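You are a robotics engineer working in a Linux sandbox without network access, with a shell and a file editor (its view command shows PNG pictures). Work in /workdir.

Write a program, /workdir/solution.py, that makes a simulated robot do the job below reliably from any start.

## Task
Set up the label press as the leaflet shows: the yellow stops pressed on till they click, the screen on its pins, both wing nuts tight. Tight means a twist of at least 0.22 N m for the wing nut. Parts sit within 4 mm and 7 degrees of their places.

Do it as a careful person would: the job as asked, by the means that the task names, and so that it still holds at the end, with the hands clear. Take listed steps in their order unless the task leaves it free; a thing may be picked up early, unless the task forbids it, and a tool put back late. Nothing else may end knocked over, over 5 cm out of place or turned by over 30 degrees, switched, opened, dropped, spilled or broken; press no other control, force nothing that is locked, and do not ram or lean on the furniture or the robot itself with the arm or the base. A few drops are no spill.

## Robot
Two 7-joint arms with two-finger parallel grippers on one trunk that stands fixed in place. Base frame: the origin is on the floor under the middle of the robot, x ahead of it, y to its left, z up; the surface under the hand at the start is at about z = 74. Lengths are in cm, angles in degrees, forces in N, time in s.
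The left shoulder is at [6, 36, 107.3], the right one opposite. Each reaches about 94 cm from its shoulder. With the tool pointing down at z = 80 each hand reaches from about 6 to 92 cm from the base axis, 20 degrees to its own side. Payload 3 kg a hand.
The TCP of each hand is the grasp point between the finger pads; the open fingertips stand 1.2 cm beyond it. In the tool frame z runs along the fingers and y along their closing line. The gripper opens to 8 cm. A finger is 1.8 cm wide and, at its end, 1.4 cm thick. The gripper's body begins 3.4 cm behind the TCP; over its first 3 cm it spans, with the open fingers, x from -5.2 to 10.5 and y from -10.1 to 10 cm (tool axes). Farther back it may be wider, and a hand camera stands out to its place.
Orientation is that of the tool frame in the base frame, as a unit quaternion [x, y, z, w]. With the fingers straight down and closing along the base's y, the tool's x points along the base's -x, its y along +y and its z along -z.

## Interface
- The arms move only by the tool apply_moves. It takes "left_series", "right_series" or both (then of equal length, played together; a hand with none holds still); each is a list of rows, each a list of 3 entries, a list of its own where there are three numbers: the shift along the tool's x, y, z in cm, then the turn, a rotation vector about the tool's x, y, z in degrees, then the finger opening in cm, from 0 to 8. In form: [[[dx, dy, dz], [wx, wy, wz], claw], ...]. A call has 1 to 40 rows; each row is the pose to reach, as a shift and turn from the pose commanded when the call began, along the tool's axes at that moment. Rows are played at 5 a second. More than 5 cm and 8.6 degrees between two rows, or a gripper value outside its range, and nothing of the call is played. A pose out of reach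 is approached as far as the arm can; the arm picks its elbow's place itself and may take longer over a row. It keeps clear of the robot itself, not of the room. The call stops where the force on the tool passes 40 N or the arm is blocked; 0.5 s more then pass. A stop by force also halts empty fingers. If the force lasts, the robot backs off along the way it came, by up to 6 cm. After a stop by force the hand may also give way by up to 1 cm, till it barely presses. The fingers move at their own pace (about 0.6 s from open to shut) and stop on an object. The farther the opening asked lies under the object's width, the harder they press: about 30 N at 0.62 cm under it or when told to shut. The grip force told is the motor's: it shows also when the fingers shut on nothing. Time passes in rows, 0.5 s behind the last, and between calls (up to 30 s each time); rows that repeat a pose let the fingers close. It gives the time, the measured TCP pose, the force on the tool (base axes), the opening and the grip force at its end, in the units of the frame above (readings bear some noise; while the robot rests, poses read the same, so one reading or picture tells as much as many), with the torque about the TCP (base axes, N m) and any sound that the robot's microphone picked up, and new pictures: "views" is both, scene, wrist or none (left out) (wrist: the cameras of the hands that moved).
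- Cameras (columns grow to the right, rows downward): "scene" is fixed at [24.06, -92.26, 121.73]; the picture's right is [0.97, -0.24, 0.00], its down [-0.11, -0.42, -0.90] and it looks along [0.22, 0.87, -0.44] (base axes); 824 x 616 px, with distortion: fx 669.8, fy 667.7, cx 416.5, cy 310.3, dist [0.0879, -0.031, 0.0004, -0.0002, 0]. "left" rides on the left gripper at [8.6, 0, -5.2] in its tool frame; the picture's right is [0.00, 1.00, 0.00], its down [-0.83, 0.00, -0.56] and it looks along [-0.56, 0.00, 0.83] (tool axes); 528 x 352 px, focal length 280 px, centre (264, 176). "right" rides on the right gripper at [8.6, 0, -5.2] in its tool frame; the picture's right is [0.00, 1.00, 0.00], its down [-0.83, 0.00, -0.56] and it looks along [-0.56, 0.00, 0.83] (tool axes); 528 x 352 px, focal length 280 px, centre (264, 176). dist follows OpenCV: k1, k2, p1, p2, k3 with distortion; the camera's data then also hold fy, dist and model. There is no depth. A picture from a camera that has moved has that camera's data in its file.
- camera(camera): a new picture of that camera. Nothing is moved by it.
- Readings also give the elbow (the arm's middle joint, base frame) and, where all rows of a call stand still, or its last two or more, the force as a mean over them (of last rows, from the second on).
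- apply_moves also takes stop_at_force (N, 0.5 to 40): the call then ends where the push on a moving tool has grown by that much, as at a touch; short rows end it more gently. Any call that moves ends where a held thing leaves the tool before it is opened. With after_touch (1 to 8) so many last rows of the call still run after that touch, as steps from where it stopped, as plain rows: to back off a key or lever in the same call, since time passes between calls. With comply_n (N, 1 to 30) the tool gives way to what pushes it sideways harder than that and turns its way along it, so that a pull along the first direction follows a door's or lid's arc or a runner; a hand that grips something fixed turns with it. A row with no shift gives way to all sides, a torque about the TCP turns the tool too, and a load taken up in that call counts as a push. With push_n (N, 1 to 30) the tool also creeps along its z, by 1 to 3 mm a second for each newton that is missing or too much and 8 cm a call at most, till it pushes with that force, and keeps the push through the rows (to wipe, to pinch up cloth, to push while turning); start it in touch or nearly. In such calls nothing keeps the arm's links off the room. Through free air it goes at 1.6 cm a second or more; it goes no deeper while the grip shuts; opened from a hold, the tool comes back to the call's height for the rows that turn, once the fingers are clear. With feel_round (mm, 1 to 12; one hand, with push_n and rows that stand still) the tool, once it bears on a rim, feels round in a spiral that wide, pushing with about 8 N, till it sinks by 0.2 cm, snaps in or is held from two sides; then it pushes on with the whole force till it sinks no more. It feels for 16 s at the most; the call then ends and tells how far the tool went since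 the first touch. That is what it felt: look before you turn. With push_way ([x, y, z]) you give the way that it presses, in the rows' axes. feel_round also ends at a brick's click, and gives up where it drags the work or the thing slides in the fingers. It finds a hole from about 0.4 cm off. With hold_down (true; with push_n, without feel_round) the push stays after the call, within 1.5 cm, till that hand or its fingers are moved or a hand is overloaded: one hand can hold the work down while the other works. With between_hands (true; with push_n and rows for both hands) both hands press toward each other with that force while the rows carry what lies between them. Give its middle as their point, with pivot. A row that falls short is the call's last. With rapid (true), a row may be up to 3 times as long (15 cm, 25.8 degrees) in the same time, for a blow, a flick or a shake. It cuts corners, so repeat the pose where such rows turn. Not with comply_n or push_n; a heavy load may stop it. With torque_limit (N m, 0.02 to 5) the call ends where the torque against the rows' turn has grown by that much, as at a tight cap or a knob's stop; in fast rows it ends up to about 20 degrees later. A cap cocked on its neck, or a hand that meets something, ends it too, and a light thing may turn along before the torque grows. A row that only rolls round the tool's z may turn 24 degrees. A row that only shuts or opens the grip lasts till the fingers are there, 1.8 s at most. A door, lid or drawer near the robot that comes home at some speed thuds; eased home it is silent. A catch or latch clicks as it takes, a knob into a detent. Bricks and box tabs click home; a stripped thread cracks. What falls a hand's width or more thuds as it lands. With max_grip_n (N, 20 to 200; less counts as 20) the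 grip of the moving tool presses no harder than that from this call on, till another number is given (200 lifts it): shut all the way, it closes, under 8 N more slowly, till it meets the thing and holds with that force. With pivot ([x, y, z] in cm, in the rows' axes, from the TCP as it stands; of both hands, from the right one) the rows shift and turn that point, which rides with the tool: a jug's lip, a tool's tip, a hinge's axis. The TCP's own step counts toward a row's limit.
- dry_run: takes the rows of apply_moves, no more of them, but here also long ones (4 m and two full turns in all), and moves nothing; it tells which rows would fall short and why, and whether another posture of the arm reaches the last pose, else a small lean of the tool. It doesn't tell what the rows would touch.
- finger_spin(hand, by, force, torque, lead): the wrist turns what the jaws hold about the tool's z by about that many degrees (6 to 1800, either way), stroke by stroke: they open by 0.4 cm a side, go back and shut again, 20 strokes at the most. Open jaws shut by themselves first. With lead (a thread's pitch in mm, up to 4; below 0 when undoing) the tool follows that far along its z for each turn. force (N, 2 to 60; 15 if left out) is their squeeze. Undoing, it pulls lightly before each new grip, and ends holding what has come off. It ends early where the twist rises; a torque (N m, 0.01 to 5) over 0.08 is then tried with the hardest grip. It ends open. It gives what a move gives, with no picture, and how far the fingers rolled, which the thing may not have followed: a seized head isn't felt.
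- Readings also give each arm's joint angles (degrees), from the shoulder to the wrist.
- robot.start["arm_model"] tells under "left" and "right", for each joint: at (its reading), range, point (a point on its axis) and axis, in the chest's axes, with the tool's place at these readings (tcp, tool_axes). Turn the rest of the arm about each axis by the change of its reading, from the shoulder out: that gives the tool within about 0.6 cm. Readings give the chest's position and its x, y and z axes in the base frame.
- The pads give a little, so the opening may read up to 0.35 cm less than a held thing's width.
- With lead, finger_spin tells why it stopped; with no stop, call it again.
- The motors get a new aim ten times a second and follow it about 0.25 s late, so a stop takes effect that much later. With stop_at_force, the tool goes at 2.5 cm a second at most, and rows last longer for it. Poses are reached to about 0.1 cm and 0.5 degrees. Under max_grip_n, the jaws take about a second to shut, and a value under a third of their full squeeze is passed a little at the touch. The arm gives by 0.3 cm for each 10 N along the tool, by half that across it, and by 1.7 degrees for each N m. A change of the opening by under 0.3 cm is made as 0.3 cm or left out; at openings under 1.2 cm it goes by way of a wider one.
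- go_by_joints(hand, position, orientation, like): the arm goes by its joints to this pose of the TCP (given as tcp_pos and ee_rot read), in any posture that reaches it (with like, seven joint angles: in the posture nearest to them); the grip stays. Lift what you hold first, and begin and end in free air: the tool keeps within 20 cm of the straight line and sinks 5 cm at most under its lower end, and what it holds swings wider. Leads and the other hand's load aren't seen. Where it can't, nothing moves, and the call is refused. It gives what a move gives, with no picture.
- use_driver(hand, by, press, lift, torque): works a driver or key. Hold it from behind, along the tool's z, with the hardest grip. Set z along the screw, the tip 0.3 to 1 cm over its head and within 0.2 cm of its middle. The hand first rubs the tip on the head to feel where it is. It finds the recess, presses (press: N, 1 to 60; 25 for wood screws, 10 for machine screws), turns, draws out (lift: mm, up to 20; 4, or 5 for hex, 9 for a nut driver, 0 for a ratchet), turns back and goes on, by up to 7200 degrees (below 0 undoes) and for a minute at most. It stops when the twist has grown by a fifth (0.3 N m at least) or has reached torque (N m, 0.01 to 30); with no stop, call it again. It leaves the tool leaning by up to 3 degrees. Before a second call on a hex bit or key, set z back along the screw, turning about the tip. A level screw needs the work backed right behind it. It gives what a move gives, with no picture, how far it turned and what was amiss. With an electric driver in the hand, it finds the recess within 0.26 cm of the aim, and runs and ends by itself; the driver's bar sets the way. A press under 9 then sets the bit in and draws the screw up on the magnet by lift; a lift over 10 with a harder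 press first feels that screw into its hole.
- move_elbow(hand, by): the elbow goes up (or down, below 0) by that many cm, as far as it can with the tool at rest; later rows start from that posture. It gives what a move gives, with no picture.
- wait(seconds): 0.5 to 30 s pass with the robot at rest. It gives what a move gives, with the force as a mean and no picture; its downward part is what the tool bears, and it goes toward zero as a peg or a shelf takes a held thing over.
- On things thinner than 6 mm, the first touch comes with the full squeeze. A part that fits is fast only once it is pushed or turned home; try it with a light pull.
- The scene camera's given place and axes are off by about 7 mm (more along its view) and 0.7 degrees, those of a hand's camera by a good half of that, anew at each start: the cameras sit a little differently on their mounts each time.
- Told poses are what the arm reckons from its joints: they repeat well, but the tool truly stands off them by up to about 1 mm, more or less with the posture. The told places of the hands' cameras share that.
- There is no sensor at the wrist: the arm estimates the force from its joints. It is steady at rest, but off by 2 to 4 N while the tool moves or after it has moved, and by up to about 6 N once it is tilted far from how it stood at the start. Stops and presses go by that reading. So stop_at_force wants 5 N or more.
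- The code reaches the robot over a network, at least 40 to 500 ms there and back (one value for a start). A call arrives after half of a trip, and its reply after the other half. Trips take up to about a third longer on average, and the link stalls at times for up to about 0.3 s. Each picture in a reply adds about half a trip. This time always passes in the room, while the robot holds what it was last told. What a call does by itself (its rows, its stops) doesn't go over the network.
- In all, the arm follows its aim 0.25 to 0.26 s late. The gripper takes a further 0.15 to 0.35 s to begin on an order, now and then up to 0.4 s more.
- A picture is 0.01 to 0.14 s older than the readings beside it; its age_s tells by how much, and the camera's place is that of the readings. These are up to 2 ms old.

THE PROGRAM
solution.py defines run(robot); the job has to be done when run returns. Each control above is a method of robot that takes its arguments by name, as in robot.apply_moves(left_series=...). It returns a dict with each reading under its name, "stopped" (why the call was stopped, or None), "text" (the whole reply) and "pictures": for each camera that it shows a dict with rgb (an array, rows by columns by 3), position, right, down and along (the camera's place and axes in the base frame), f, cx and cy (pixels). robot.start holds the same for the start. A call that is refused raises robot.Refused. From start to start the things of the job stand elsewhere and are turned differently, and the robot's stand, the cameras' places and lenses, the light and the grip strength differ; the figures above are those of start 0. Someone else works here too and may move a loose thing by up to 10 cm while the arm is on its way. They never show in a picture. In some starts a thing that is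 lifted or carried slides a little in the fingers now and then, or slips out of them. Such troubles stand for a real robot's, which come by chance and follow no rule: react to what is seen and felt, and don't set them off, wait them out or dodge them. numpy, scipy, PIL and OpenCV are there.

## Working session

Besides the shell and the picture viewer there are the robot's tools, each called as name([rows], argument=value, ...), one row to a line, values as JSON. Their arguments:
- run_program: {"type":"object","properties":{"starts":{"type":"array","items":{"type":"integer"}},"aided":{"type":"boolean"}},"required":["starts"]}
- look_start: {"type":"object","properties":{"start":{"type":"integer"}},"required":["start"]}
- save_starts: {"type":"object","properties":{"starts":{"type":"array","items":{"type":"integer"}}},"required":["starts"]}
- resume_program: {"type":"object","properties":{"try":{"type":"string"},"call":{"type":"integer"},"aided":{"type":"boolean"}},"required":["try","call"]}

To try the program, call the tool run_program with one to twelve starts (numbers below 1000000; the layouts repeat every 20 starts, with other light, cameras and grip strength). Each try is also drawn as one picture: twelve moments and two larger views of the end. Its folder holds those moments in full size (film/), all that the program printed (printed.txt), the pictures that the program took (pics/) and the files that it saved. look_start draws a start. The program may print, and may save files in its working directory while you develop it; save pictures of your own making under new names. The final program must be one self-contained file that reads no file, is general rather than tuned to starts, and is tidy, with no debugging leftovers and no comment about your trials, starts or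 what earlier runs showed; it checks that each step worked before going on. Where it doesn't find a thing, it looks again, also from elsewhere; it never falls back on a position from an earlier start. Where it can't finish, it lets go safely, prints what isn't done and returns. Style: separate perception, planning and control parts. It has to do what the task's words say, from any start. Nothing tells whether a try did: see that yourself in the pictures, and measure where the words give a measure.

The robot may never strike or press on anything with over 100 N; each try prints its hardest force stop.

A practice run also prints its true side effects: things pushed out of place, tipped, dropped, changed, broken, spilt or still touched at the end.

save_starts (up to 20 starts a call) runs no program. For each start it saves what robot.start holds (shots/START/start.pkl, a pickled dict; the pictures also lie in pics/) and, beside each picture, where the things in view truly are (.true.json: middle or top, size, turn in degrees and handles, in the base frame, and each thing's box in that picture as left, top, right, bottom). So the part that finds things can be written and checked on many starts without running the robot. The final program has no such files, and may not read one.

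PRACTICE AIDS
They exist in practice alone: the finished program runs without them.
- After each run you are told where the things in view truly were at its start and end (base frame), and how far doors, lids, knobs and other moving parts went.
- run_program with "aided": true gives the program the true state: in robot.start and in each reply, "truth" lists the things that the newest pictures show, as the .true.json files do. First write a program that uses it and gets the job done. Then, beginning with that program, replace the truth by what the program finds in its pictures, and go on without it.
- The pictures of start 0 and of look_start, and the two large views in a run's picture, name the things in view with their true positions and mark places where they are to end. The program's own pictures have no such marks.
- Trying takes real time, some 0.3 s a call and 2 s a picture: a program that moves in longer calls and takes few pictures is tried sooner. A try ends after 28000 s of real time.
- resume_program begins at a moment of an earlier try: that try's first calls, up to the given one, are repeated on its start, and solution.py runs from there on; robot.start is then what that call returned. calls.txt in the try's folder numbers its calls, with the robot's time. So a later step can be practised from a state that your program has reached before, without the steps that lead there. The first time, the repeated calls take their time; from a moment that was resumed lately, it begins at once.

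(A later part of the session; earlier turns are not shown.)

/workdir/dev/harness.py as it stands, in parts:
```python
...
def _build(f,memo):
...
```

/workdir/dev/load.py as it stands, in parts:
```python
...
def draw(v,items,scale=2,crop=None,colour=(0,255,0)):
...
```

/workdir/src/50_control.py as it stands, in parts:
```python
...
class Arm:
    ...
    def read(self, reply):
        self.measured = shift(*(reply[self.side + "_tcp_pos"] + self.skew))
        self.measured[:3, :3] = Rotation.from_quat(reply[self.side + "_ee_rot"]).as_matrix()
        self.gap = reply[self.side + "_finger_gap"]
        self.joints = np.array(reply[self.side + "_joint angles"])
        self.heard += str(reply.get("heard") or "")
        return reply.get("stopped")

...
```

```bash
cd /workdir; cat dev/harness.py dev/x_drop.py dev/x_run.py dev/show.sh dev/ev.sh dev/load.py dev/st.py
```

```text
import pickle as _pk, io as _io, os as _os, time as _time
np.set_printoptions(precision=2,suppress=True,linewidth=170)
_NAMED={k:v for k,v in list(globals().items()) if isinstance(v,(Kind,Shape)) or isinstance(v,type) and v.__module__==Arm.__module__}
_NAMED.update({f'seat{i}':s for i,s in enumerate(SEATS)})
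_IDS={id(v):k for k,v in _NAMED.items()}
class _Rob:
    def __init__(s,r): s._r=r; s.start=r.start; s.Refused=r.Refused; s.n=0; s.cap=1300; s.truth={}; s.last=r.start
    def __getattr__(s,k):
        f=getattr(s._r,k)
        def g(**kw):
            s.n+=1
            if s.n>s.cap: raise KeyboardInterrupt('call cap')
            d=f(**kw); s.last=d if 'left_tcp_pos' in d else s.last; t=d.get('truth')
            if t: s.truth=t if isinstance(t,list) else t.get('things',[])
            if k=='move_elbow': log('elbow',np.array(d[kw['hand']+'_joint angles']).round())
            if d.get('stopped') and 'as much as was asked' not in d['stopped'] or d.get('heard'): log('  !',k,str(d.get('stopped'))[:130],d.get('heard',''))
            return d
        return g
_LOG=open('dev.txt','w')
def log(*a): print(f'[{ROB.n}]',*a,file=_LOG,flush=True)
def _flat(o,memo):
    if id(o) in _IDS: return ('N',_IDS[id(o)])
    if isinstance(o,_Rob): return ('R',)
    if isinstance(o,(list,tuple)): return ('L' if isinstance(o,list) else 'T',[_flat(x,memo) for x in o])
    if isinstance(o,dict): return ('D',[(_flat(k,memo),_flat(v,memo)) for k,v in o.items() if k not in('pictures','contrast','masks','rays','weight','finger_cover') ])
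    if id(type(o)) in _IDS:
        if id(o) in memo: return ('M',id(o))
        memo[id(o)]=o; return ('O',id(o),_IDS[id(type(o))],_flat(o.__dict__,memo))
    return ('V',o)
def _build(f,memo):
    k=f[0]
    if k=='N': return _NAMED[f[1]]
    if k=='R': return ROB
    if k=='L': return [_build(x,memo) for x in f[1]]
    if k=='T': return tuple(_build(x,memo) for x in f[1])
    if k=='D': return {_build(a,memo):_build(b,memo) for a,b in f[1]}
    if k=='M': return memo[f[1]]
    if k=='O': o=memo[f[1]]=object.__new__(_NAMED[f[2]]); o.__dict__.update(_build(f[3],memo)); return o
    return f[1]
def checkpoint(place,step):
    _pk.dump((step,ROB.n,_flat(place,{})),open(f'state_{ROB.n}.pkl','wb')); log('== checkpoint step',step)
def restore(path):
    step,ROB.n,f=_pk.load(open(path,'rb')); p=_build(f,{})
    for a in p.arms: a.kinematics.low[4:6],a.kinematics.high[4]=(-100,-4),100
    return p,step
def truth_of(th):
    c=[t for t in ROB.truth if th.kind.name.split()[-1] in t['name'] and 'centre' in t]
    return min(c,key=lambda t:np.linalg.norm(th.middle-t['centre'])) if c else None
def trace(cls,name,after):
    f=getattr(cls,name) if cls else globals()[name]
    def g(*a,**k):
        try: r=f(*a,**k)
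        except Setback as e: log(name,'SETBACK',e); raise
        except Exception: import traceback; log('SETBACK CRASH',traceback.format_exc()); raise
        t=after(r,*a,**k)
        if t is not None: log(name,*t)
        return r
    setattr(cls,name,g) if cls else globals().__setitem__(name,g)
def _tool(T): y,l=split_turn(T); return f'{T[:3,3].round(1)} yaw {y:.0f} pitch {l[1]:.0f}'
trace(None,'next_transfer',lambda r,*a,**k:('NONE',) if r is None else (r.thing.kind.name,'DRAG'*r.dragged,'TOUCH' if r.take.grip is None else 'ROUGH'*r.take.grip.rough,r.take.arm.side,_tool(r.take.tool),f'c{r.take.cost:.0f} ->',_tool(r.give.tool),f'c{r.give.cost:.0f}','FINAL'*r.final))
def _F(s): return np.array(ROB.last[s.side+'_ft_force'])
trace(Arm,'lower',lambda r,s,g,f,*a,**k:None if k.get('slow')==0 and abs(r)<.15 else (f,f'short {r:.2f}','miss',s.measured[:2,3]-g[:2,3],'F',_F(s)))
trace(Arm,'set_opening',lambda r,s,o,**k:None if o>0 else (round(float(o),2),'gap',s.gap,'grip',ROB.last.get(s.side+'_gripper_force')))
trace(Workplace,'recheck',lambda r,s,th,v:(th.kind.name,f'q {th.quality:.2f} cert {th.certainty:.1f}',th.middle,(truth_of(th) or {}).get('centre')))
trace(Fitter,'take',lambda r,s,th,h:('in hand off nominal',carry(s.load.pose,th.kind.shape.middle)-carry(inverse(h.grip.pose),th.kind.shape.middle)))
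for _n in('mount','set_down','finish','put_away'): trace(Fitter,_n,lambda *a,**k:None)
trace(Fitter,'insert',lambda r,*a,**k:None if r else ('MISSED',))
trace(Workplace,'look_near',lambda r,s,k,a:(k.name,a,r,[t.middle for t in s.scene.loose(k)]))
trace(Workplace,'overlook',lambda r,s:())
trace(None,'has_slid',lambda r,*a:('SLID',) if r else None)
trace(Fitter,'enter',lambda r,*a:None if np.allclose(r,np.eye(4)) else ('FELT',r[:2,3]))
trace(Workplace,'confirm',lambda r,s,p:(r,'VETO'*(not r),[(round(x[4][1],2),(x[4][0]-x[3])[:2,3]) for x in _FITS]))
trace(Workplace,'adjust',lambda r,s,a:(a.side,pose_error(a.camera.correction)))
trace(Wrench,'engage',lambda r,s:(r,'MISSED'*(not r)))
trace(Wrench,'stroke',lambda r,s,*a:(r,s.arm.joints.round()) if r else None)
trace(Wrench,'tighten',lambda r,s:())
trace(Arm,'cramped',lambda r,s:('UNWIND',s.side,_tool(s.pose),s.joints.round(),s.kinematics.postures([s.measured])[0][0].round()) if r else None)
def start(robot):
    global ROB
    ROB=_Rob(robot); return ROB
def _travel(f):
    def g(s,poses):
        try: return f(s,poses)
        except Setback:
            log(ROB.last['text'][:300].replace('\n',' ')); log(s.side,'FELL SHORT at',_tool(s.measured),'goal',_tool(poses[-1]),len(poses),'joints',s.joints.round(),s.kinematics.postures([s.measured])[0][0].round()); raise
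    return g
Arm.travel=_travel(Arm.travel)
_FITS=[]
def _keep(r,views,shape,pose,ways,blockers=(),*a,**k):
    if _KEEP[0]: _FITS.append((ROB.n,_IDS[id(shape)],[(v.picture,v.opening,v.camera.correction,v.camera.bias,[(_IDS[id(s)],p) for s,p in v.load]) for v in views],pose,r,[(_IDS[id(s)],p) for s,p in blockers]))
_KEEP=[0]
trace(None,'fit_pose',_keep)
def keep_fits(cls,name):
    f=getattr(cls,name)
    def g(*a,**k):
        _KEEP[0]+=1
        try: return f(*a,**k)
        finally:
            _KEEP[0]-=1
            if not _KEEP[0]:
                with open('fits.pkl','ab') as o:
                    for x in _FITS: _pk.dump(x,o)
                _FITS.clear()
    setattr(cls,name,g)
keep_fits(Workplace,'confirm'); keep_fits(Fitter,'take'); keep_fits(Fitter,'mount')
for _n in('advance','recover'): trace(Fitter,_n,lambda *a,**k:None)
_rng=np.random.default_rng(int(open('/workdir/dev/mode.txt').read().split()[0]))
_SEL=[int(x) for x in open('/workdir/dev/mode.txt').read().split()[1:]]
_mount=Fitter.mount; _done=set()
def _drop(s,hold,seat):
    k=[x is seat for x in SEATS].index(True)
    if k in _done or k not in _SEL: return _mount(s,hold,seat)
    _done.add(k); load,arm=s.load,hold.arm
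    goal=hold.tool; start=arm.pose; P=s.scene.press
    ps=path_between(start,goal,arm.kinematics.yaw_change(start,goal),1.0,2.0)
    def over(p):
        x,y,_=carry(inverse(P)@p@load.pose,load.thing.kind.shape.middle); return -12<x<19 and abs(y)<17
    ps=[p for p in ps if over(p)]; p=shift(*_rng.normal(0,1.5,2))@ps[_rng.integers(len(ps))]
    bodies=[(load.thing.kind.shape,load.pose)]
    h=Relief(s.scene,load.thing).safe_height([at_height(q,90) for q in ps+[p]],arm.opening,bodies)+2
    p=at_height(p,h); s.carry_to(p)
    arm.set_opening(min(8,arm.gap+1.0)); arm.set_opening(0); s.load=None
    log('DROPPED',load.thing.kind.name,'at',carry(inverse(P)@p@load.pose,load.thing.kind.shape.middle))
    raise Lost(load.thing,np.r_[p[:2,3]+_rng.normal(0,3,2),TABLE+1])
Fitter.mount=_drop
_TR={}
_look=Arm.look
def _lk(s):
    v=_look(s); _TR[id(v.picture['rgb'])]=ROB.truth; return v
Arm.look=_lk
def _srch(r,sc,kind,views,around,reach):
    tr=[t for v in views for t in _TR.get(id(v.picture['rgb']),[]) if kind.name.split()[-1] in t['name'] and 'centre' in t]
    known=[t.middle for t in sc.things if t.kind is kind]
    tr=[t for t in tr if all(np.linalg.norm(m-t['centre'])>.7 for m in known)]
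    _pk.dump((_flat((sc,kind,views,around,r),{}),tr),open(f'search_{ROB.n}.pkl','wb'))
    t=tr[-1] if tr else None
    return (len(views),r and (f'q {r.quality:.2f}','askew'*r.askew,carry(inverse(sc.press),r.middle).round(1),r.pose[2,:3].round(2)),'true',t and (carry(inverse(sc.press),t['centre']).round(1),t.get('tilt')))
trace(Scene,'search',_srch)
def run(robot):
    robot=start(robot); robot.cap=2300; Fitter.ROUNDS,Fitter.SEARCHES=16,2
    if _os.path.exists('/workdir/dev/resume.txt'): place,first=restore(open('/workdir/dev/resume.txt').read().strip())
    else: place,first=Workplace(robot),0; place.get_to_know()
    _rng.random(int(place.scene.press[0,3]*100)%997)
    f=Fitter(place); fails=0
    for k,seat in list(enumerate(SEATS))[first:]:
        checkpoint(place,k)
        try: f.install(seat)
        except Setback as e:
            log('FAILED',e); fails+=1
            if f.load: f.put_away()
            if fails>1: break
    place.park(); log('END',f'cpu {_time.process_time():.0f}')
_run=run
_install=Fitter.install
def _inst(s,seat):
    checkpoint(s.place,[x is seat for x in SEATS].index(True))
    try: _install(s,seat)
    except Setback as e: log('FAILED',e); raise
Fitter.install=_inst
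def run(robot):
    robot=start(robot)
    if _os.path.exists('/workdir/dev/resume.txt'):
        place,first=restore(open('/workdir/dev/resume.txt').read().strip())
        f=Fitter(place)
        for seat in SEATS[first:]: f.install(seat)
        place.park(); print('done')
    else: _run(robot)
    log('END',f'cpu {_time.process_time():.0f}')
show () 
{ 
    awk -v a=$2 -v b=$3 '{n=substr($1,2)+0} n>=a && n<=b' runs/$1/dev.txt | cut -c1-${4:-170}
}
#!/bin/bash
# notable events of a run
for f in runs/$1*/dev.txt; do echo "## $f"; grep -E "DROPPED|DRAG|search |FELT|SETBACK|MISSED|SLID|VETO|FELL|FAILED|look_near|overlook|NONE|ROUGH| ! " $f | grep -v "recover SETBACK\|None snap\|torque grew\|advance SETBACK" | cut -c1-${2:-170} | head -${3:-30}; done
import sys,pickle,glob,json,time
sys.path.insert(0,'/workdir/dev')
from mont import mont
for _f in sorted(glob.glob('/workdir/src/*.py')): exec(compile(open(_f).read(),_f,'exec'))
np.set_printoptions(precision=3,suppress=True,linewidth=170)
def pic(path):
    d=json.load(open(path+'.json')); d['rgb']=cv2.imread(path+'.png')[:,:,::-1].copy(); return d
def draw(v,items,scale=2,crop=None,colour=(0,255,0)):
    im=cv2.resize(v.rgb[:,:,::-1],None,fx=scale,fy=scale,interpolation=cv2.INTER_CUBIC); pts=[]
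    for shape,T in items:
        eye=carry(inverse(T),v.pose[:3,3]); S=shape.outline(eye); S=S[~shape.hides(S[:,:3],eye)]
        p,z=v.project(carry(T,S[:,:3])); p=p[(z>1)&(np.abs(p)<2000).all(1)]; pts.append(p)
        for q in p: cv2.circle(im,tuple(((q+.5)*scale*16-8).astype(int)),16,colour,-1,cv2.LINE_AA,4)
    if crop and len(pts[0]):
        c=((pts[0].min(0)+pts[0].max(0))/2*scale); im=cv2.getRectSubPix(im,(crop,crop),(float(c[0]),float(c[1])))
    return im[::-1,::-1].copy()
def cam0(side):
    c=Camera(); k={'right':(-0.079,0.456,0.051,-0.395,0.003,0.277),'left':(0.078,-0.157,-0.267,0.098,-0.014,0.132)}[side]
    c.correction=shift(*k[:3])@turn(*k[3:]); return c
def ortho(v,T,xs,ys,ppc,grid=1.0):
    """plane z=0 of T; x right, y up"""
    gx,gy=np.meshgrid(np.arange(xs[0],xs[1],1/ppc),np.arange(ys[1],ys[0],-1/ppc))
    p=v.project(carry(T,np.dstack([gx,gy,0*gx])))[0].astype(np.float32)
    im=cv2.remap(np.ascontiguousarray(v.rgb[:,:,::-1]),p[...,0],p[...,1],cv2.INTER_CUBIC); o=im.copy()
    for x in np.arange(np.ceil(xs[0]),xs[1],grid): c=int(round((x-xs[0])*ppc)); cv2.line(o,(c,0),(c,9999),(255,0,255) if x==0 else (255,255,255),1)
    for y in np.arange(np.ceil(ys[0]),ys[1],grid): c=int(round((ys[1]-y)*ppc)); cv2.line(o,(0,c),(9999,c),(255,0,255) if y==0 else (255,255,255),1)
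    return cv2.addWeighted(im,.7,o,.3,0)
def survey(s,run=None):
    f=sorted(glob.glob(f'/workdir/runs/{run or "*"}_start{s}/log.pkl'))[-1]
    log,truth=pickle.load(open(f,'rb')); cams={'left':Camera(),'right':Camera()}; views=[]
    for side,tag,gap,p,_,_ in log:
        v=View(p,cams[side],gap); v.side,v.tag=side,tag; views.append(v)
    for k,c in cams.items(): c.table_colour=table_colour([v for v in views if v.side==k and v.tag=='survey'])
    return views,cams,truth
def classes(v):
    col={'table':(120,60,0),'red':(0,0,255),'wood':(30,90,150),'yellow':(0,255,255),'green':(0,200,0),'pale':(255,255,255),'dark':(255,0,255)}
    return np.clip(sum(m.astype(np.float32)[...,None]*col[k] for k,m in v.masks.items() if k in col),0,255).astype(np.uint8)
def ready(s):
    views,cams,truth=survey(s); P,c=pickle.load(open('/workdir/dev/calib.pkl','rb'))[s]
    for k in cams: cams[k].correction,cams[k].bias,_=c[k]
    for v in views:
        for k in('finger_cover',): v.__dict__.pop(k,None)
    return views,cams,truth,P
SH={'yellow lay stop':'stop','white platen':'platen','rubber screen rest':'rest','printing screen':'screen','clamp bar':'bar','thick washer':'washer','wing nut':'nut','counterweight':'weight','ink pot':'pot','squeegee':'squeegee'}
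def true_pose(t):
    k=SH[t['name']]; x,y,z=t['centre']; a=t['yaw']; f=t['foot_top_z'][0]
    if k=='stop': return flat_pose(x,y,z,a)@turn(x=90)@shift(z=-1.09)
    if k=='nut': return flat_pose(x,y,74.75,a)@turn(x=90)@shift(z=-1.03)
    return flat_pose(x,y,f,a+90)
def fits(run):
    out=[]; f=open(glob.glob(f'/workdir/runs/{run}*/fits.pkl')[0],'rb')
    while True:
        try: n,sh,vs,p0,(p,q),bl=pickle.load(f)
        except EOFError: return out
        views=[]
        for pic_,op,c,b,ld in vs:
            cam=Camera(); cam.correction,cam.bias=c,b; v=View(pic_,cam,op); v.load=[(globals()[s],T) for s,T in ld]; views.append(v)
        out.append(dict(n=n,name=sh,shape=globals()[sh],views=views,start=p0,pose=p,q=q,blockers=[(globals()[s],T) for s,T in bl]))
def pics_near(run,xy,r=3):
    out=[]
    for f in sorted(glob.glob(f'/workdir/runs/{run}/pics/*.json')):
        if 'scene' in f or 'true' in f: continue
        d=json.load(open(f)); T=shift(*d['position']); T[:3,:3]=np.c_[d['right'],d['down'],d['along']]; T=T@inverse(MOUNT)
        if np.linalg.norm(T[:2,3]-xy)<r: out.append(f[:-5]+'.png')
    return out
exec(open('/workdir/dev/load.py').read())
exec(open('/workdir/dev/harness.py').read().replace("open('dev.txt','w')","open('/dev/null','w')"))
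class _R: pass
ROB=_R()
def topview(place,out='/tmp/a.png',marks=()):
    sc=place.scene; r=Relief(sc); im=cv2.applyColorMap(np.uint8(np.clip((r.levels[0]-TABLE)*18,0,255)),cv2.COLORMAP_TURBO)
    for p in sc.bare: cv2.circle(im,tuple(map(int,r.cells(p)[::-1])),1,(255,255,255),-1)
    cv2.polylines(im,[np.int32(r.cells(sc.edge)[:,::-1])],True,(0,255,0))
    for p in marks: cv2.circle(im,tuple(map(int,r.cells(np.array(p))[::-1])),6,(255,0,255),2)
    cv2.imwrite(out,im[::-1,::-1]); return im[::-1,::-1].copy()
```

```bash
cd /workdir; . dev/show.sh; show 031_start25 880 3000 150 | grep -v "lower\|set_opening\|advance SETBACK\|recover SETBACK" | head -50; echo; show 031_start27 1180 3000 150 | grep -v "lower\|set_opening\|advance SETBACK\|recover SETBACK" | head -40
```

```text
[881] recheck wing nut q 0.66 cert 0.0 [ 41.62 -23.77  75.07] [41.7, -23.7, 75.0]
[886] take in hand off nominal [-0.08 -0.02  0.02]
[887]   ! apply_moves stopped in row 5 (right hand): the held thing left the tool; the commanded pose is now the measured one 
[887] t: 2457.6 left_tcp_pos: [41.91, 58.0, 103.0] left_ee_rot: [0.0, 1.0, -0.002, -0.001] left_ft_force: [-0.7, 0.4, 0.0] left_ft_torque: [-0.06, -0.
[887] right FELL SHORT at [ 41.6 -23.7  85. ] yaw 69 pitch 1 goal [52.   6.9 88.2] yaw -172 pitch -0 26 joints [  8.  -1.  11. 160.  -3.  21. -47.] [ 
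[888] mount SETBACK the wing nut is not where it was
[892] search 2 ('q 0.55', '', array([ -0.9, -27.6,   0.7]), array([-0.85,  0.  , -0.53]))
[892] look_near wing nut [ 41.61 -23.66  75.  ] True [array([48.08, -5.56, 80.76]), array([ 40.96, -25.62,  74.71])]
[892] next_transfer wing nut   right [ 41.  -26.   75.5] yaw 97 pitch 0 c21 -> [ 42.  -22.   75.6] yaw -30 pitch 32 c4 
[894] recheck wing nut q 0.67 cert 0.0 [ 41.01 -25.81  74.71] [41.1, -25.8, 74.7]
[899] take in hand off nominal [-0.06  0.    0.03]
[904] next_transfer wing nut   left [ 41.  -21.4  75.3] yaw -31 pitch 0 c13 -> [59.7 29.5 76.6] yaw -120 pitch 58 c9 
[905] cramped UNWIND left [ 42.  58. 103.] yaw -0 pitch -0 [ 11. -25. -41. 145. -19.  56. -16.] [-32. -19.   0. 145.   0.  54. -32.]
[909] recheck wing nut q 0.67 cert 0.0 [ 41.56 -22.09  74.75] [41.6, -22.1, 74.7]
[916] take in hand off nominal [-0.03  0.02 -0.1 ]
[921] next_transfer wing nut   left [59.2 28.9 75.9] yaw 43 pitch 2 c0 -> [52.   7.  82.5] yaw 180 pitch 0 c1 FINAL
[923] recheck wing nut q 0.66 cert 0.0 [58.87 28.74 75.07] [59.0, 28.8, 75.0]
[928] take in hand off nominal [-0.12  0.05 -0.03]
[940] engage True 
[985]   ! apply_moves stopped in row 14 (left hand): the torque grew by the amount asked; the commanded pose is now the measured one 
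[985] stroke True [-18.  36.  48. 125. -45.  39. -72.]
[986]   ! apply_moves stopped in row 7 (left hand): the torque grew by the amount asked; the commanded pose is now the measured one 
[986] stroke True [-20.  37.  51. 125. -48.  40. -88.]
[989] tighten
[989] == checkpoint step 11
[989] next_transfer wing nut   left [48.1 -5.6 81.6] yaw -16 pitch 0 c0 -> [ 63.9 -12.   75.9] yaw -16 pitch -0 c3 
[989] cramped UNWIND left [51.9  7.  85.4] yaw -153 pitch 0 [-24.  34.  55. 126. -44.  42. -91.] [  32.   19.   -0.  129.   -1.   32. -120.]
[993] recheck wing nut q 0.85 cert 0.0 [48.12 -5.52 80.76] [48.1, -5.5, 80.8]
[998] take in hand off nominal [ 0.   -0.    0.04]
[1003] next_transfer wing nut   right [ 63.9 -12.   75.9] yaw -15 pitch 0 c0 -> [51.9 -3.  82.5] yaw -0 pitch 0 c0 FINAL
[1004] cramped UNWIND right [ 42. -58. 103.] yaw -0 pitch -0 [ 28. -34. -57. 143. -32.  61.  -7.] [-32. -18.  -0. 145.   0.  53. -32.]
[1008] recheck wing nut q 0.70 cert 0.0 [ 64.   -11.91  75.05] [64.1, -11.9, 75.0]
[1013] take in hand off nominal [-0.05 -0.01 -0.09]
[1016] DROPPED wing nut at [12.61 -8.7  10.21]
[1020] search 2 ('q 0.50', 'askew', array([ 12.7, -12.7,   2.8]), array([0.13, 0.01, 0.99]))
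[1022] search 3 ('q 0.22', 'askew', array([ 12.7, -12.8,   2.3]), array([-1.  ,  0.  , -0.03]))
[1024] search 4 ('q 0.42', 'askew', array([ 12.3, -12.8,   2.5]), array([-0.23, -0.05, -0.97]))
[1024] cramped UNWIND right [ 57.5 -13.1  96.4] yaw 150 pitch 8 [ -11.   10.   37.  126.  -19.   43. -111.] [  26.    9.   -1.  126.  -10.   41. -117.
[1028] search 5 ('q 0.24', 'askew', array([ 1.3, -0.3,  4.8]), array([-0.81, -0.27, -0.53]))
[1028] look_near wing nut [ 52.36 -10.12  75.  ] False []
[1030] cramped UNWIND right [ 40.1 -56.1 102.5] yaw 20 pitch 22 [ 16. -18. -38. 138. -25.  75. -29.] [-24. -14.  -0. 139. -16.  71. -37.]
[1040] cramped UNWIND right [ 40.   -8.  102.5] yaw 20 pitch 22 [  0.  -4.  36. 126.   8.  78.  12.] [ 37.  -3.   0. 126.   6.  78.  14.]
[1045] cramped UNWIND left [ 42.  58. 103.] yaw -0 pitch -0 [  7. -24. -37. 145. -17.  56. -18.] [-32. -19.   0. 145.  -0.  54. -32.]
[1059] overlook
[1061] cramped UNWIND left [40.6  2.  98.1] yaw -0 pitch 20 [  1.   6.  39. 125.  10.  66.  36.] [ 39.   4.   1. 125.  13.  67.  33.]
[1065] search 2 ('q 0.58', 'askew', array([ 12.9, -12.8,   2.2]), array([-1.  ,  0.04,  0.04]))
[1067] search 3 ('q 0.49', 'askew', array([ 13.1, -12.8,   2. ]), array([-0.96,  0.15, -0.23]))
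[1069] search 4 ('q 0.36', 'askew', array([1.2, 0. , 4.3]), array([-0.96,  0.18, -0.22]))
[1071] search 5 ('q 0.33', 'askew', array([1.3, 0.2, 4. ]), array([-0.89,  0.04, -0.46]))
[1071] look_near wing nut [41.94  1.99 76.  ] True [array([43.22,  2.19, 78.04])]

[1180] take in hand off nominal [-0.07  0.06 -0.07]
[1183] DROPPED squeegee at [ -3.12 -12.24   8.97]
[1187] search 2 ('q 0.55', 'askew', array([-7.4, -3.3,  8. ]), array([-0.22,  0.98,  0.  ]))
[1189] search 3 ('q 0.51', 'askew', array([ 12.6, -25.8,   4.1]), array([-0.11, -0.13,  0.98]))
[1191] search 4 ('q 0.52', 'askew', array([-5.9, -9. ,  4.9]), array([ 0.  , -0.48,  0.88]))
[1193] search 5 ('q 0.38', 'askew', array([-1.9, -8.4,  6.2]), array([-0.01,  0.24,  0.97]))
[1193] look_near squeegee [ 44.3  -12.02  75.  ] True [array([45.07, -6.48, 80.24])]
[1193] next_transfer squeegee   left [45.1 -7.  82.5] yaw -1 pitch 1 c0 -> [65.  42.  79.4] yaw -1 pitch 0 c0 
[1193] cramped UNWIND right [35.4 -5.  91.6] yaw -20 pitch -8 [ 10.  -7.  38. 153.  -6.  30.  74.] [ 48.  -6.  -1. 153. -14.  31.  80.]
[1198] recheck SETBACK the squeegee is not where it was
[1198] take SETBACK the squeegee is not where it was
[1198] cramped UNWIND left [45.1 -7.1 88.6] yaw -0 pitch 1 [ 13.  32.  40. 110. -32.  61.  70.] [ 51.  25.  -1. 111. -10.  55.  56.]
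[1204] search 2 ('q 0.42', 'askew', array([2.4, 4.6, 8.9]), array([-0.1 , -0.18,  0.98]))
[1206] search 3 ('q 0.46', 'askew', array([-5.8, -8.5,  6.1]), array([-0.02,  0.38,  0.93]))
[1208] search 4 ('q 0.27', 'askew', array([ -1. , -10.5,   5.9]), array([-0.21,  0.11,  0.97]))
[1210] search 5 ('q 0.40', 'askew', array([-1.1, -8.5,  6.1]), array([-0.  ,  0.38,  0.93]))
[1210] look_near squeegee [45.07 -6.48 80.24] True [array([45.81, -6.56, 80.07])]
[1210] next_transfer squeegee   left [45.8 -7.5 82.3] yaw 179 pitch -0 c1 -> [65.  41.9 79.4] yaw -1 pitch 0 c0 
[1212] recheck SETBACK the squeegee is not where it was
[1212] take SETBACK the squeegee is not where it was
[1217] search 2 ('q 0.44', 'askew', array([3.1, 4. , 9.7]), array([-0.26,  0.37,  0.89]))
[1219] search 3 ('q 0.12', '', array([  2.1, -10.6,   4.5]), array([-1.,  0.,  0.]))
[1221] search 4 ('q 0.28', 'askew', array([ -0.4, -10.5,   7.3]), array([-0.23, -0.1 ,  0.97]))
[1223] search 5 ('q 0.14', '', array([ 0.9, -8.1,  4.5]), array([-1.,  0.,  0.]))
[1223] look_near squeegee [45.81 -6.56 80.07] False []
[1225] cramped UNWIND left [ 39.9  55.9 102.5] yaw -20 pitch 22 [ 28. -22. -49. 138. -30.  77. -24.] [-24. -14.  -0. 140. -16.  71. -36.]
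[1235] cramped UNWIND left [ 40.1   8.1 102.5] yaw -20 pitch 22 [  0.  -4.  36. 126.   8.  78.  13.] [ 37.  -3.   0. 126.   6.  77.  14.]
[1240] cramped UNWIND right [ 42. -58. 103.] yaw -0 pitch -0 [ 11. -26. -41. 145. -20.  57. -16.] [-32. -19.   0. 146.  -0.  54. -32.]
[1254] overlook
[1256] cramped UNWIND right [45.6  1.9 98.1] yaw -0 pitch 20 [ -1.  19.  44. 112.  -0.  69.  43.] [ 39.  14.   1. 112.  13.  70.  34.]
[1260] search 2 ('q 0.55', 'askew', array([4.6, 8.1, 7. ]), array([0.43, 0.26, 0.86]))
[1262] search 3 ('q 0.33', 'askew', array([3.7, 7.8, 8.5]), array([0.  , 0.07, 1.  ]))
[1264] search 4 ('q 0.35', 'askew', array([2.8, 8.1, 7.1]), array([0.09, 0.2 , 0.97]))
[1266] search 5 ('q 0.32', 'askew', array([3.8, 8.2, 7. ]), array([0.01, 0.2 , 0.98]))
[1266] look_near squeegee [46.96  1.96 76.  ] True [array([50.79, 10.12, 80.97])]
[1266] next_transfer squeegee   right [50.7  9.6 83.3] yaw -1 pitch -1 c0 -> [ 77.  -24.   79.4] yaw -1 pitch -0 c1 
[1268] recheck SETBACK the squeegee is not where it was
[1268] take SETBACK the squeegee is not where it was
[1272] search 2 ('q 0.73', 'askew', array([-1.7, -7.1,  8.5]), array([ 0.14, -0.23,  0.96]))
[1274] search 3 ('q 0.53', 'askew', array([-3.7,  8.4,  4.6]), array([-0.01, -0.03,  1.  ]))
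```

```bash
cd /workdir; for r in 031_start25 031_start27; do echo == $r; tail -n 12 runs/$r/dev.txt | cut -c1-200; cat runs/$r/printed.txt | tail -5 | cut -c1-300; wc -l runs/$r/calls.txt; ls runs/$r | head -70 | tr '\n' ' '; done
```

```text
== 031_start25
[1163] next_transfer wing nut   left [51.9  7.  82.5] yaw 157 pitch 1 c2 -> [59.9 24.  75.9] yaw 7 pitch 0 c0 
[1165] recheck wing nut q 0.75 cert 0.0 [51.93  6.97 81.66] [52.0, 7.0, 81.7]
[1168] lower 8.0 short -0.06 miss [0.03 0.03] F [-0.7 -0.2  0.6]
[1169] set_opening 0.0 gap 3.88 grip 30.5
[1170] take in hand off nominal [-0.06  0.   -0.  ]
[1171]   ! apply_moves stopped in row 3 (left hand): the held thing left the tool; the commanded pose is now the measured one 
[1171] t: 3351.7 left_tcp_pos: [51.9, 7.04, 86.62] left_ee_rot: [0.982, -0.187, 0.002, 0.005] left_ft_force: [0.7, 0.9, 0.0] left_ft_torque: [-0.13, -0.01, -0.18] left_finger_gap: 1.22 left_gripper_fo
[1171] left FELL SHORT at [51.9  7.  86.6] yaw 158 pitch 0 goal [59.9 24.  81.9] yaw 7 pitch 0 36 joints [  25.   18.    7.  129.   -3.   33. -167.] [  32.   18.    0.  129.    1.   33. -170.]
[1172] set_down SETBACK the wing nut is not where it was
[1172] advance SETBACK the wing nut is not where it was
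[1172] FAILED the wing nut is not where it was
[1173] END cpu 412
1173 runs/031_start25/calls.txt
calls.txt dev.txt film film.png fits.pkl pics printed.txt search_1020.pkl search_1022.pkl search_1024.pkl search_1028.pkl search_103.pkl search_1065.pkl search_1067.pkl search_1069.pkl search_107.pkl search_1071.pkl search_1080.pkl search_1082.pkl search_1084.pkl search_1088.pkl search_1098.pkl search_1100.pkl search_1102.pkl search_1104.pkl search_1122.pkl search_1124.pkl search_1126.pkl search_1128.pkl search_1159.pkl search_1163.pkl search_230.pkl search_234.pkl search_254.pkl search_316.pkl search_318.pkl search_363.pkl search_372.pkl search_461.pkl search_534.pkl search_536.pkl search_580.pkl search_582.pkl search_607.pkl search_609.pkl search_618.pkl search_620.pkl search_627.pkl search_629.pkl search_636.pkl search_638.pkl search_644.pkl search_646.pkl search_653.pkl search_655.pkl search_664.pkl search_666.pkl search_672.pkl search_674.pkl search_683.pkl search_685.pkl search_694.pkl search_696.pkl search_702.pkl search_704.pkl search_711.pkl search_713.pkl search_722.pkl search_724.pkl search_731.pkl == 031_start27
[1385] search 2 ('q 0.34', 'askew', array([-8.9,  5.9,  8.9]), array([-0.03, -0.09,  1.  ]))
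[1387] search 3 ('q 0.19', '', array([  0.1, -15.6,   3. ]), array([0., 0., 1.]))
[1387] cramped UNWIND right [41.  13.  95.6] yaw -120 pitch -8 [  13.   29.   47.  106.  -24.   64. -170.] [  55.   20.   -0.  107.   -1.   61. -185.]
[1391] search 4 ('q 0.32', 'askew', array([-0.6, -9.2,  5.4]), array([-0.  , -0.52,  0.86]))
[1393] search 5 ('q 0.31', 'askew', array([-0.2, -8.4,  5.2]), array([-0.01, -0.02,  1.  ]))
[1393] look_near squeegee [46.96  1.96 76.  ] True [array([46.76, -6.41, 79.22])]
[1393] next_transfer squeegee   right [46.8 -6.4 81.6] yaw -0 pitch 0 c0 -> [ 77.  -24.   79.4] yaw -0 pitch -0 c1 
[1395] recheck SETBACK the squeegee is not where it was
[1395] take SETBACK the squeegee is not where it was
[1395] advance SETBACK the squeegee is not where it was
[1395] FAILED the squeegee is not where it was
[1396] END cpu 675
1396 runs/031_start27/calls.txt
calls.txt dev.txt film film.png fits.pkl pics printed.txt search_1038.pkl search_1040.pkl search_1083.pkl search_1085.pkl search_111.pkl search_1142.pkl search_115.pkl search_117.pkl search_1187.pkl search_1189.pkl search_119.pkl search_1191.pkl search_1193.pkl search_1204.pkl search_1206.pkl search_1208.pkl search_1210.pkl search_1217.pkl search_1219.pkl search_1221.pkl search_1223.pkl search_1260.pkl search_1262.pkl search_1264.pkl search_1266.pkl search_1272.pkl search_1274.pkl search_1276.pkl search_1278.pkl search_1291.pkl search_1293.pkl search_1295.pkl search_1297.pkl search_1303.pkl search_1305.pkl search_1307.pkl search_1309.pkl search_1338.pkl search_1340.pkl search_1342.pkl search_1344.pkl search_1348.pkl search_1350.pkl search_1352.pkl search_1354.pkl search_1385.pkl search_1387.pkl search_1391.pkl search_1393.pkl search_154.pkl search_156.pkl search_306.pkl search_308.pkl search_354.pkl search_356.pkl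 search_403.pkl search_405.pkl search_407.pkl search_411.pkl search_499.pkl search_501.pkl search_545.pkl search_547.pkl 
```

```bash
cd /workdir; cat src/22_kinds.py src/20_kit.py; grep -h "left the tool" runs/02[1-9]*/dev.txt | wc -l
```

```text
# ---- How each kind of thing looks, rests and can be held ----

@dataclass
class Patch:
    """A level face of one colour, at some height over the thing's support. A halo round it lacks that colour."""
    colour: str
    height: float
    polygon: np.ndarray
    halo: float = 0.0


@dataclass
class Stance:
    """A way of resting: the thing's pose over a spot on its support, its look from above, and the span of headings to try."""
    pose: np.ndarray
    patches: list
    span: float
    steady: bool = True


@dataclass
class Grip:
    """The tool's pose in the thing's frame, and the width between the fingers."""
    pose: np.ndarray
    width: float
    cost: float = 0.0
    rough: bool = False


@dataclass(eq=False)
class Kind:
    """Twins are the turns about its axis that leave a thing the same. Only its holes tell it from its reverse.

    Rock is how far it can roll to either side where it lies. Let go at a lean within its tipping, it falls onto its base.
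    """
    name: str
    shape: Shape
    colour: str
    stances: list
    twins: int = 1
    grips: list = field(default_factory=list)
    count: int = 1
    supports: tuple = (0.0,)
    reverse: np.ndarray = None
    rock: float = 0.0
    tipping: float = 5.0

    def __post_init__(self):
        self.turns = np.array([turn(z=360 * step / self.twins) for step in range(self.twins)])
        outline, grips = self.shape.outline(np.zeros(3))[:, :3], []
        for grip in self.grips:
            known = any(np.abs(self.turns @ other.pose - grip.pose).max((1, 2)).min() < 1e-3 for other in grips)
            if not known and HAND.distance(carry(inverse(grip.pose), outline)).min() > 0.3:
                grips.append(grip)
        self.grips, self.skin = grips, self.shape.skin(max(0.2, self.shape.radius / 20))

    def spin(self, pose):
        """How far the heading of a thing at this pose may be mistaken; 0 if it has none."""
        return 0.0 if self.twins > 2 and abs(pose[2, 2]) > 0.9 else min(12.0, 30 / self.shape.radius)


def slab(length, width):
    return rectangle((-length / 2, length / 2), (-width / 2, width / 2))


def upright(patches, span, steady=True):
    return Stance(np.eye(4), patches, span, steady)


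def tipped(shape, rotation, patches, span, steady=True):
    corners = carry(rotation, shape.corners)
    middle = (corners.min(0) + corners.max(0)) / 2
    return Stance(shift(-middle[0], -middle[1], -corners[:, 2].min()) @ rotation, patches, span, steady)


def grip_along(point, width, axis, back, cost):
    """The fingers close along the axis at this point; the hand lies toward back."""
    pose = shift(*point)
    pose[:3, :3] = np.c_[np.cross(axis, -back), axis, -back]
    return Grip(pose, width, cost)


def straight(points, width, axis=ACROSS, back=UP, cost=0.0):
    return [grip_along(point, width, side * axis, back, cost) for point in points for side in (1, -1)]


def leaning(grips):
    """These grips, and each with the hand leaning either way for places that are hard to reach."""
    tip = shift(z=FINGERTIP)
    return grips + [Grip(grip.pose @ shift(z=-0.3) @ tip @ turn(y=angle) @ inverse(tip), grip.width, grip.cost + 8)
                    for grip in grips for angle in (20, -20)]


def slanted(shape, point, width, axis, ups):
    """Grips that serve two stances, a quarter turn apart, with the hand leaning either way."""
    grips = []
    for (first, second), (angle, heights) in itertools.product(itertools.permutations(ups), [(52, (1.58, 1.8)), (58, (1.8, 1.62))]):
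        lifts = [max(0, height - ((point - shape.corners) @ up).max()) * up for up, height in zip((first, second), heights)]
        back = np.cos(np.radians(angle)) * first + np.sin(np.radians(angle)) * second
        side = np.sign(np.cross(axis, -back) @ first)
        grips.append(grip_along(point + sum(lifts), width, side * axis, back, 3.0))
    return grips


def barrel_grips(shape, width, length, height, ends, winged=False):
    """Grips on a thing that stands on one of its ends or lies on its side. The tips of lying wings are only taken from straight above."""
    middle, lying = shape.middle, max(0, FINGERTIP + 0.12 - np.abs(shape.corners[:, 0]).max())
    grips = straight([(lying, 0, height)], width, back=AHEAD)
    grips = (grips if winged else leaning(grips)) + leaning(straight([(lying, 0, length / 2)], length, UP, AHEAD, 3))
    grips += straight([(lying, 0, height + 0.7 * end) for end in ends], width, back=AHEAD, cost=6)
    grips += straight([(lying, aside, length / 2) for aside in (0.45, -0.45)], length, UP, AHEAD, 8)
    for end in ends:
        grips += leaning(straight([middle + 0.85 * end * UP], width, back=end * UP))
        grips += straight([middle + 1.5 * end * UP], width, back=end * UP, cost=5)
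    return grips


LYING, ON_WINGS, UPSIDE_DOWN = turn(y=90), turn(y=122), turn(y=180)
NUT_OUTLINE = np.array([(-1.05, 0.75), (-0.7, 1.15), (0.1, 1.95), (0.9, 1.9), (1.0, 1.3), (0.1, 0.7)])
NUT_OUTLINE = np.vstack([NUT_OUTLINE, NUT_OUTLINE[::-1] * (1, -1)])
STOP_END = [Patch("yellow", height, circle(0.62, 16), 0.9) for height in (0.3, 2.0)]
SCREEN_FRAME = np.vstack([slab(18, 15), slab(18, 15)[:1], slab(14, 11)[:1], slab(14, 11)[::-1]])

STOPS = Kind("yellow stop", STOP, "yellow",
             [upright(STOP_END, 0), tipped(STOP, LYING, [Patch("yellow", 0.75, slab(2.15, 1.25), 0.9)], 180),
              tipped(STOP, UPSIDE_DOWN, STOP_END, 0, steady=False)],
             24, barrel_grips(STOP, 1.35, 2.17, 1.08, (1, -1)) + slanted(STOP, 1.08 * UP, 1.35, ACROSS, [AHEAD, UP])
             + slanted(STOP, 1.08 * UP, 1.35, ACROSS, [AHEAD, -UP]), 3, reverse=shift(z=2.17) @ UPSIDE_DOWN)
PLATENS = Kind("platen", PLATEN, "pale", [upright([Patch("pale", 2, slab(9, 5.8), 2), Patch("other", 0, slab(9, 5.8), 2)], 180)],
               2, leaning(straight([(0, 0, 1.9)], 5.8) + straight([(2.5, 0, 1.9), (-2.5, 0, 1.9)], 5.8, cost=6)))
RESTS = Kind("rubber rest", REST, "dark",
             [upright([Patch("dark", height, circle(1.08, 16), 1.2) for height in (0.1, 2.27)], 0),
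              tipped(REST, LYING, [Patch("dark", 1.2, slab(2.3, 2.1), 1.2)], 180)],
             24, barrel_grips(REST, 2.18, 2.27, 1.13, (1,)) + slanted(REST, 1.13 * UP, 2.18, ACROSS, [AHEAD, UP]), 2)
SCREENS = Kind("screen", SCREEN, "other", [upright([Patch("green", 0, slab(12, 9), 2), Patch("wood", 2, SCREEN_FRAME, 2)], 180)],
               1, straight([(0, 6.5, 1.9), (0, -6.5, 1.9)], 2.0) + straight([(-8, 0, 1.9), (8, 0, 1.9)], 2.0, AHEAD, cost=12),
               reverse=turn(z=180))
BARS = Kind("clamp bar", BAR, "pale", [upright([Patch("pale", 0.6, slab(4.8, 14), 2)], 180)],
            2, [grip for aside in (0, 2.5, -2.5, 5, -5) for grip in straight([(0, aside, FINGERTIP + 0.12)], 4.8, AHEAD, cost=2 * abs(aside))],
            supports=(TRAY_TOP, 0.0))
WASHERS = Kind("washer", WASHER, "pale", [upright([Patch("pale", 0.22, circle(1.08, 16), 0.9)], 0)],
               4, straight([(0, 0, FINGERTIP + 0.04)], 2.18), 2, supports=(TRAY_TOP, 0.0))
NUTS = Kind("wing nut", NUT, "brass",
            [upright([Patch("brass", 1.3, slab(0.9, 3.8), 0.9)], 180), tipped(NUT, LYING, [Patch("brass", 0.85, NUT_OUTLINE, 0.8)], 360),
             tipped(NUT, ON_WINGS, [Patch("brass", 0.8, NUT_OUTLINE, 0.8)], 360, steady=False)],
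            2, barrel_grips(NUT, 3.95, 1.5, 1.5, (1,), winged=True)
            + straight([1.5 * UP + ON_WINGS[2, :3]], 3.95, back=ON_WINGS[2, :3], cost=4),
            2, rock=17.0, tipping=32.0)
WEIGHTS = Kind("counterweight", WEIGHT, "dark", [upright([Patch("dark", height, circle(2.2, 24), 1.5) for height in (0.1, 1.2)], 0)],
               24, leaning(straight([(0, 0, FINGERTIP + 0.2)], 4.4)), 2)
POTS = Kind("ink pot", POT, "other",
            [upright([Patch("red", 5.65, circle(2.6, 24), 1.5), Patch("other", 0, circle(2.4, 24))], 0),
             tipped(POT, LYING, [Patch("red", 4.2, rectangle((1.8, 2.9), (-2, 2)), 1.5), Patch("other", 3, slab(5.6, 5), 1.5)], 360)],
            24, leaning(straight([(0, 0, 5.4)], 5.2) + straight([(0, 0, 3.0)], 5.0, back=AHEAD))
            + slanted(POT, np.array([0.2, 0, 4.15]), 5.2, ACROSS, [AHEAD, UP]))
SQUEEGEES = Kind(
    "squeegee", SQUEEGEE, "other",
    [upright([Patch("wood", 5.9, slab(9, 1.7), 2), Patch("wood", 3, slab(9, 1.7), 2)], 180, steady=False),
     tipped(SQUEEGEE, SIDEWAYS, [Patch("wood", 1.7, rectangle((-4.5, 4.5), (-3, 0.6)), 1.5),
                                 Patch("green", 1.2, rectangle((-4.5, 4.5), (0.7, 3)), 1.5)], 360),
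     tipped(SQUEEGEE, LYING, [Patch("wood", 9, rectangle((-0.6, 3), (-0.9, 0.9)), 1.5),
                              Patch("green", 9, rectangle((-3, -0.7), (-0.35, 0.35)), 1.0)], 360)],
    2, leaning(straight([(0, 0, 5.4)], 1.8)) + straight([(x, 0.45, 3.02) for x in (0, 2.5, -2.5)], 6.05, UP, ACROSS)
    + straight([(3.5, 0, 4.2)], 1.8, ACROSS, AHEAD)
    + slanted(SQUEEGEE, np.array([2.6, 0, 4.3]), 1.8, ACROSS, [UP, AHEAD])
    + [grip for side in (1, -1) for grip in slanted(SQUEEGEE, np.array([2.2, 0, 3.02]), 6.05, UP, [side * ACROSS, AHEAD])])

PRESSES = Kind("press", PRESS, "other", [upright([Patch("red", RAIL_TOP, rectangle((8.5, 14), (-8.2, 8.2))),
                                                  Patch("wood", BOARD_TOP, rectangle((-10.4, 6), (-15.4, 15.4)), 2)], 120)])
LEAFLETS = Kind("leaflet", LEAFLET, "other", [upright([Patch("other", 0, rectangle((0, 2), (-21, 21))),
                                                       Patch("table", 0, rectangle((-2, 0), (-21, 21)))]
                                                      + [Patch("other", 0, rectangle((0, 1.5), (15 * side, 21 * side)), 3)
                                                         for side in (1, -1)], 90)])
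TRAYS = Kind("tray", TRAY, "other", [upright([Patch("other", 0.8, slab(26, 4.6), 1.5)], 180)])
BLOCKS = Kind("slotted block", BLOCK, "wood", [upright([Patch("wood", 0.3, slab(10.8, 5.6), 1.5), Patch("wood", 3, slab(10.8, 3.2))], 180)])

# ======================================================================================
# The hand and the kit
# ======================================================================================

TABLE = 74.0
DOWN = turn(y=180)
MOUNT = shift(8.62, 0, -5.25) @ turn(y=-34.3) @ turn(z=90)
SIDEWAYS = turn(x=90)
FINGERTIP = 1.2


def fingers(opening, margin=0.0):
    """Both fingers in the tool frame."""
    solids = []
    for frame in (turn(z=90) @ SIDEWAYS, turn(z=-90) @ SIDEWAYS):
        inner = opening / 2 - margin
        outer = opening / 2 + 1.4 + margin
        tip = [(inner, -0.8), (outer, -0.8), (outer, FINGERTIP + margin), (inner, FINGERTIP + margin)]
        shank = [(inner + 0.9, -4.2), (outer + 1.25, -4.2), (outer + 0.05, -0.6), (inner + 0.3, -0.6)]
        solids += [Prism(tip, -0.9 - margin, 0.9 + margin, frame), Prism(shank, -1.05 - margin, 1.05 + margin, frame)]
    return Shape(solids)


HAND = Shape([box((-2.0, 2.0), (-10.2, 10.2), (-12.5, -3.45)), box((-5.2, -2.0), (-1.6, 1.6), (-8.3, -4.55)),
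              Prism([(7.5, -6.35), (9.3, -8.4), (11.2, -7.0), (9.7, -4.95)], -1.35, 1.35, SIDEWAYS),
              Prism([(2.0, -10.5), (8.5, -7.8), (8.1, -6.8), (2.0, -9.3)], -0.6, 0.6, SIDEWAYS)])
WRIST = Shape([Cylinder(0, 0, 3.4, -11.2, -9), Cylinder(0, 0, 4.7, -30, -11.2), box((-2, 2), (-10, 10), (-16, -12.5))])


# The press's frame lies on the table under the platen's middle; x points to the hinge.
BOARD_TOP, LEDGE_TOP, RAIL_TOP, TAIL_TOP = 1.5, 3.8, 5.8, 4.6
PIN_TOP, LEDGE_PIN_TOP, STUD_TOP, POST_TOP, RING_TOP, SLOT_TOP = 2.6, 5.0, 7.3, 8.0, 2.7, 4.0
STOP_PINS = [(3.0, 3.7), (-3.0, 3.7), (-5.3, 0.0)]
PLATEN_PINS = [(2.5, 0.0), (-2.5, 0.0)]
REST_PINS = [(-8.0, 5.0), (-8.0, -5.0)]
LEDGE_PINS = [(8.0, 3.5), (8.0, -3.5)]
STUDS = [(10.0, 5.0), (10.0, -5.0)]
POST, RING, SLOT = (16.6, 0.0), (-1.0, 12.0), (-1.0, -12.5)
CHAMFER = 0.14

PRESS = Shape(
    [box((-10.46, 14.76), (-15.4, 15.4), (0, BOARD_TOP)),
     box((9.07, 13.97), (-8.19, 8.19), (3.3, RAIL_TOP - 0.06)),
     box((7.0, 9.07), (-8.19, 8.19), (3.33, LEDGE_TOP - 0.03)),
     box((13.97, 18.95), (-2.37, 2.37), (4.1, TAIL_TOP)),
     box((-6.37, 4.37), (-14.08, -10.92), (BOARD_TOP, SLOT_TOP - 0.06)),
     box((-5.6, 3.6), (-12.93, -12.07), (BOARD_TOP, SLOT_TOP - 0.06)),
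     Cylinder(*RING, 2.93, BOARD_TOP, RING_TOP - 0.05),
     Cylinder(*POST, 0.39, TAIL_TOP, POST_TOP - CHAMFER)]
    + [box((12.0, 14.54), (8.56 * side, 9.85 * side), (BOARD_TOP, 5.46)) for side in (1, -1)]
    + [Cylinder(*pin, 0.33, BOARD_TOP, PIN_TOP - CHAMFER) for pin in STOP_PINS + PLATEN_PINS + REST_PINS]
    + [Cylinder(*pin, 0.28, LEDGE_TOP, LEDGE_PIN_TOP - CHAMFER) for pin in LEDGE_PINS]
    + [Cylinder(*stud, 0.29, RAIL_TOP, STUD_TOP - CHAMFER) for stud in STUDS],
    [(*RING, RING_TOP - 0.05, 2.58)] + [(x, y, BOARD_TOP, 0.4) for x in (-9.3, 13.6) for y in (-14.32, 14.32)],
    spacing=0.8)


# A part's frame lies under its middle as it stands when fitted.
STOP = Shape([Cylinder(0, 0, 0.68, 0, 2.17, (0, 0.11))], [(0, 0, 0, 0.36)], 0.2)
PLATEN = Shape([box((-4.5, 4.5), (-2.9, 2.9), (0, 2))], [(*pin, 2, 0.4) for pin in PLATEN_PINS], 0.5)
REST = Shape([Cylinder(0, 0, 1.09, 0, 2.3, (0.12, 0.16))], [(0, 0, 2.3, 0.43)])
SCREEN = Shape([box((7 * side, 9 * side), (-7.5, 7.5), (0, 2)) for side in (1, -1)]
               + [box((-7, 7), (5.5 * side, 7.5 * side), (0, 2)) for side in (1, -1)]
               + [box((-7, 7), (-5.5, 5.5), (0, 0.05))], [(*pin, 2, 0.38) for pin in LEDGE_PINS], 0.7)
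BAR = Shape([box((-2.4, 2.4), (-7, 7), (0, 0.6))], [(0, y, 0.6, 0.38) for _, y in STUDS], 0.5)
WASHER = Shape([Cylinder(0, 0, 1.09, 0, 0.22)], [(0, 0, 0.22, 0.38)], 0.2)
WING = [(0.7, 0.32), (1.2, 0.38), (1.97, 1.15), (1.92, 1.9), (1.6, 2.1), (1.25, 1.98), (0.7, 1.15)]
NUT = Shape([Cylinder(0, 0, 0.75, 0, 1.18)] + [Prism(WING, -0.18, 0.18, turn(z=yaw) @ SIDEWAYS) for yaw in (90, -90)],
            [(0, 0, z, 0.32) for z in (0, 1.18)], 0.2)
WEIGHT = Shape([Cylinder(0, 0, 2.2, 0, 1.2)], [(0, 0, 1.2, 0.5)])
POT = Shape([Cylinder(0, 0, 2.5, 0, 4.7), Cylinder(0, 0, 2.6, 4.7, 5.65)])
SQUEEGEE = Shape([box((-4.5, 4.5), (-0.9, 0.9), (2.4, 6.05)), box((-4.5, 4.5), (-0.35, 0.35), (0, 2.4))], spacing=0.5)

# Things that are only in the way.
TRAY_TOP = 1.2
TRAY = Shape([box((-12.8, 12.8), (-2.4, 2.4), (0, 0.25))]
             + [box((-13, 13), (1.12 * side, 1.88 * side), (0.25, TRAY_TOP)) for side in (1, -1)], spacing=0.7)
BLOCK = Shape([box((-5.4, 5.4), (-2.8, 2.8), (0, 0.3)), box((-5.4, 5.4), (-1.6, 1.6), (0.3, 3.05)),
               box((-4.6, 4.6), (-0.43, 0.43), (0.3, 3.05))], spacing=0.5)
LEAFLET = Shape([Prism([(0, 0), (0.4, 0), (14.4, 26.3), (14.0, 26.5)], -21, 21, SIDEWAYS), box((0.4, 19.3), (-21, 21), (0, 0.1))],
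                spacing=1.5)
8
```

```bash
cd /workdir; cat > /tmp/v.py <<'EOF'
exec(open('/workdir/dev/st.py').read())
def srch(run,n):
    f,tr=pickle.load(open(f'/workdir/runs/{run}/search_{n}.pkl','rb'))
    return _build(f,{})
sc,kind,views,around,r=srch('031_start27',1193)
ims=[draw(v,[r.body],1) for v in views]
sc,kind,views,around,r=srch('031_start27',1278)
ims+=[draw(v,[r.body],1) for v in views[:1]]
cv2.imwrite('/tmp/a.png',np.vstack([np.hstack(ims[:3]),np.hstack(ims[3:6])]))
EOF
python3 /tmp/v.py
```

```text
(no output)
```

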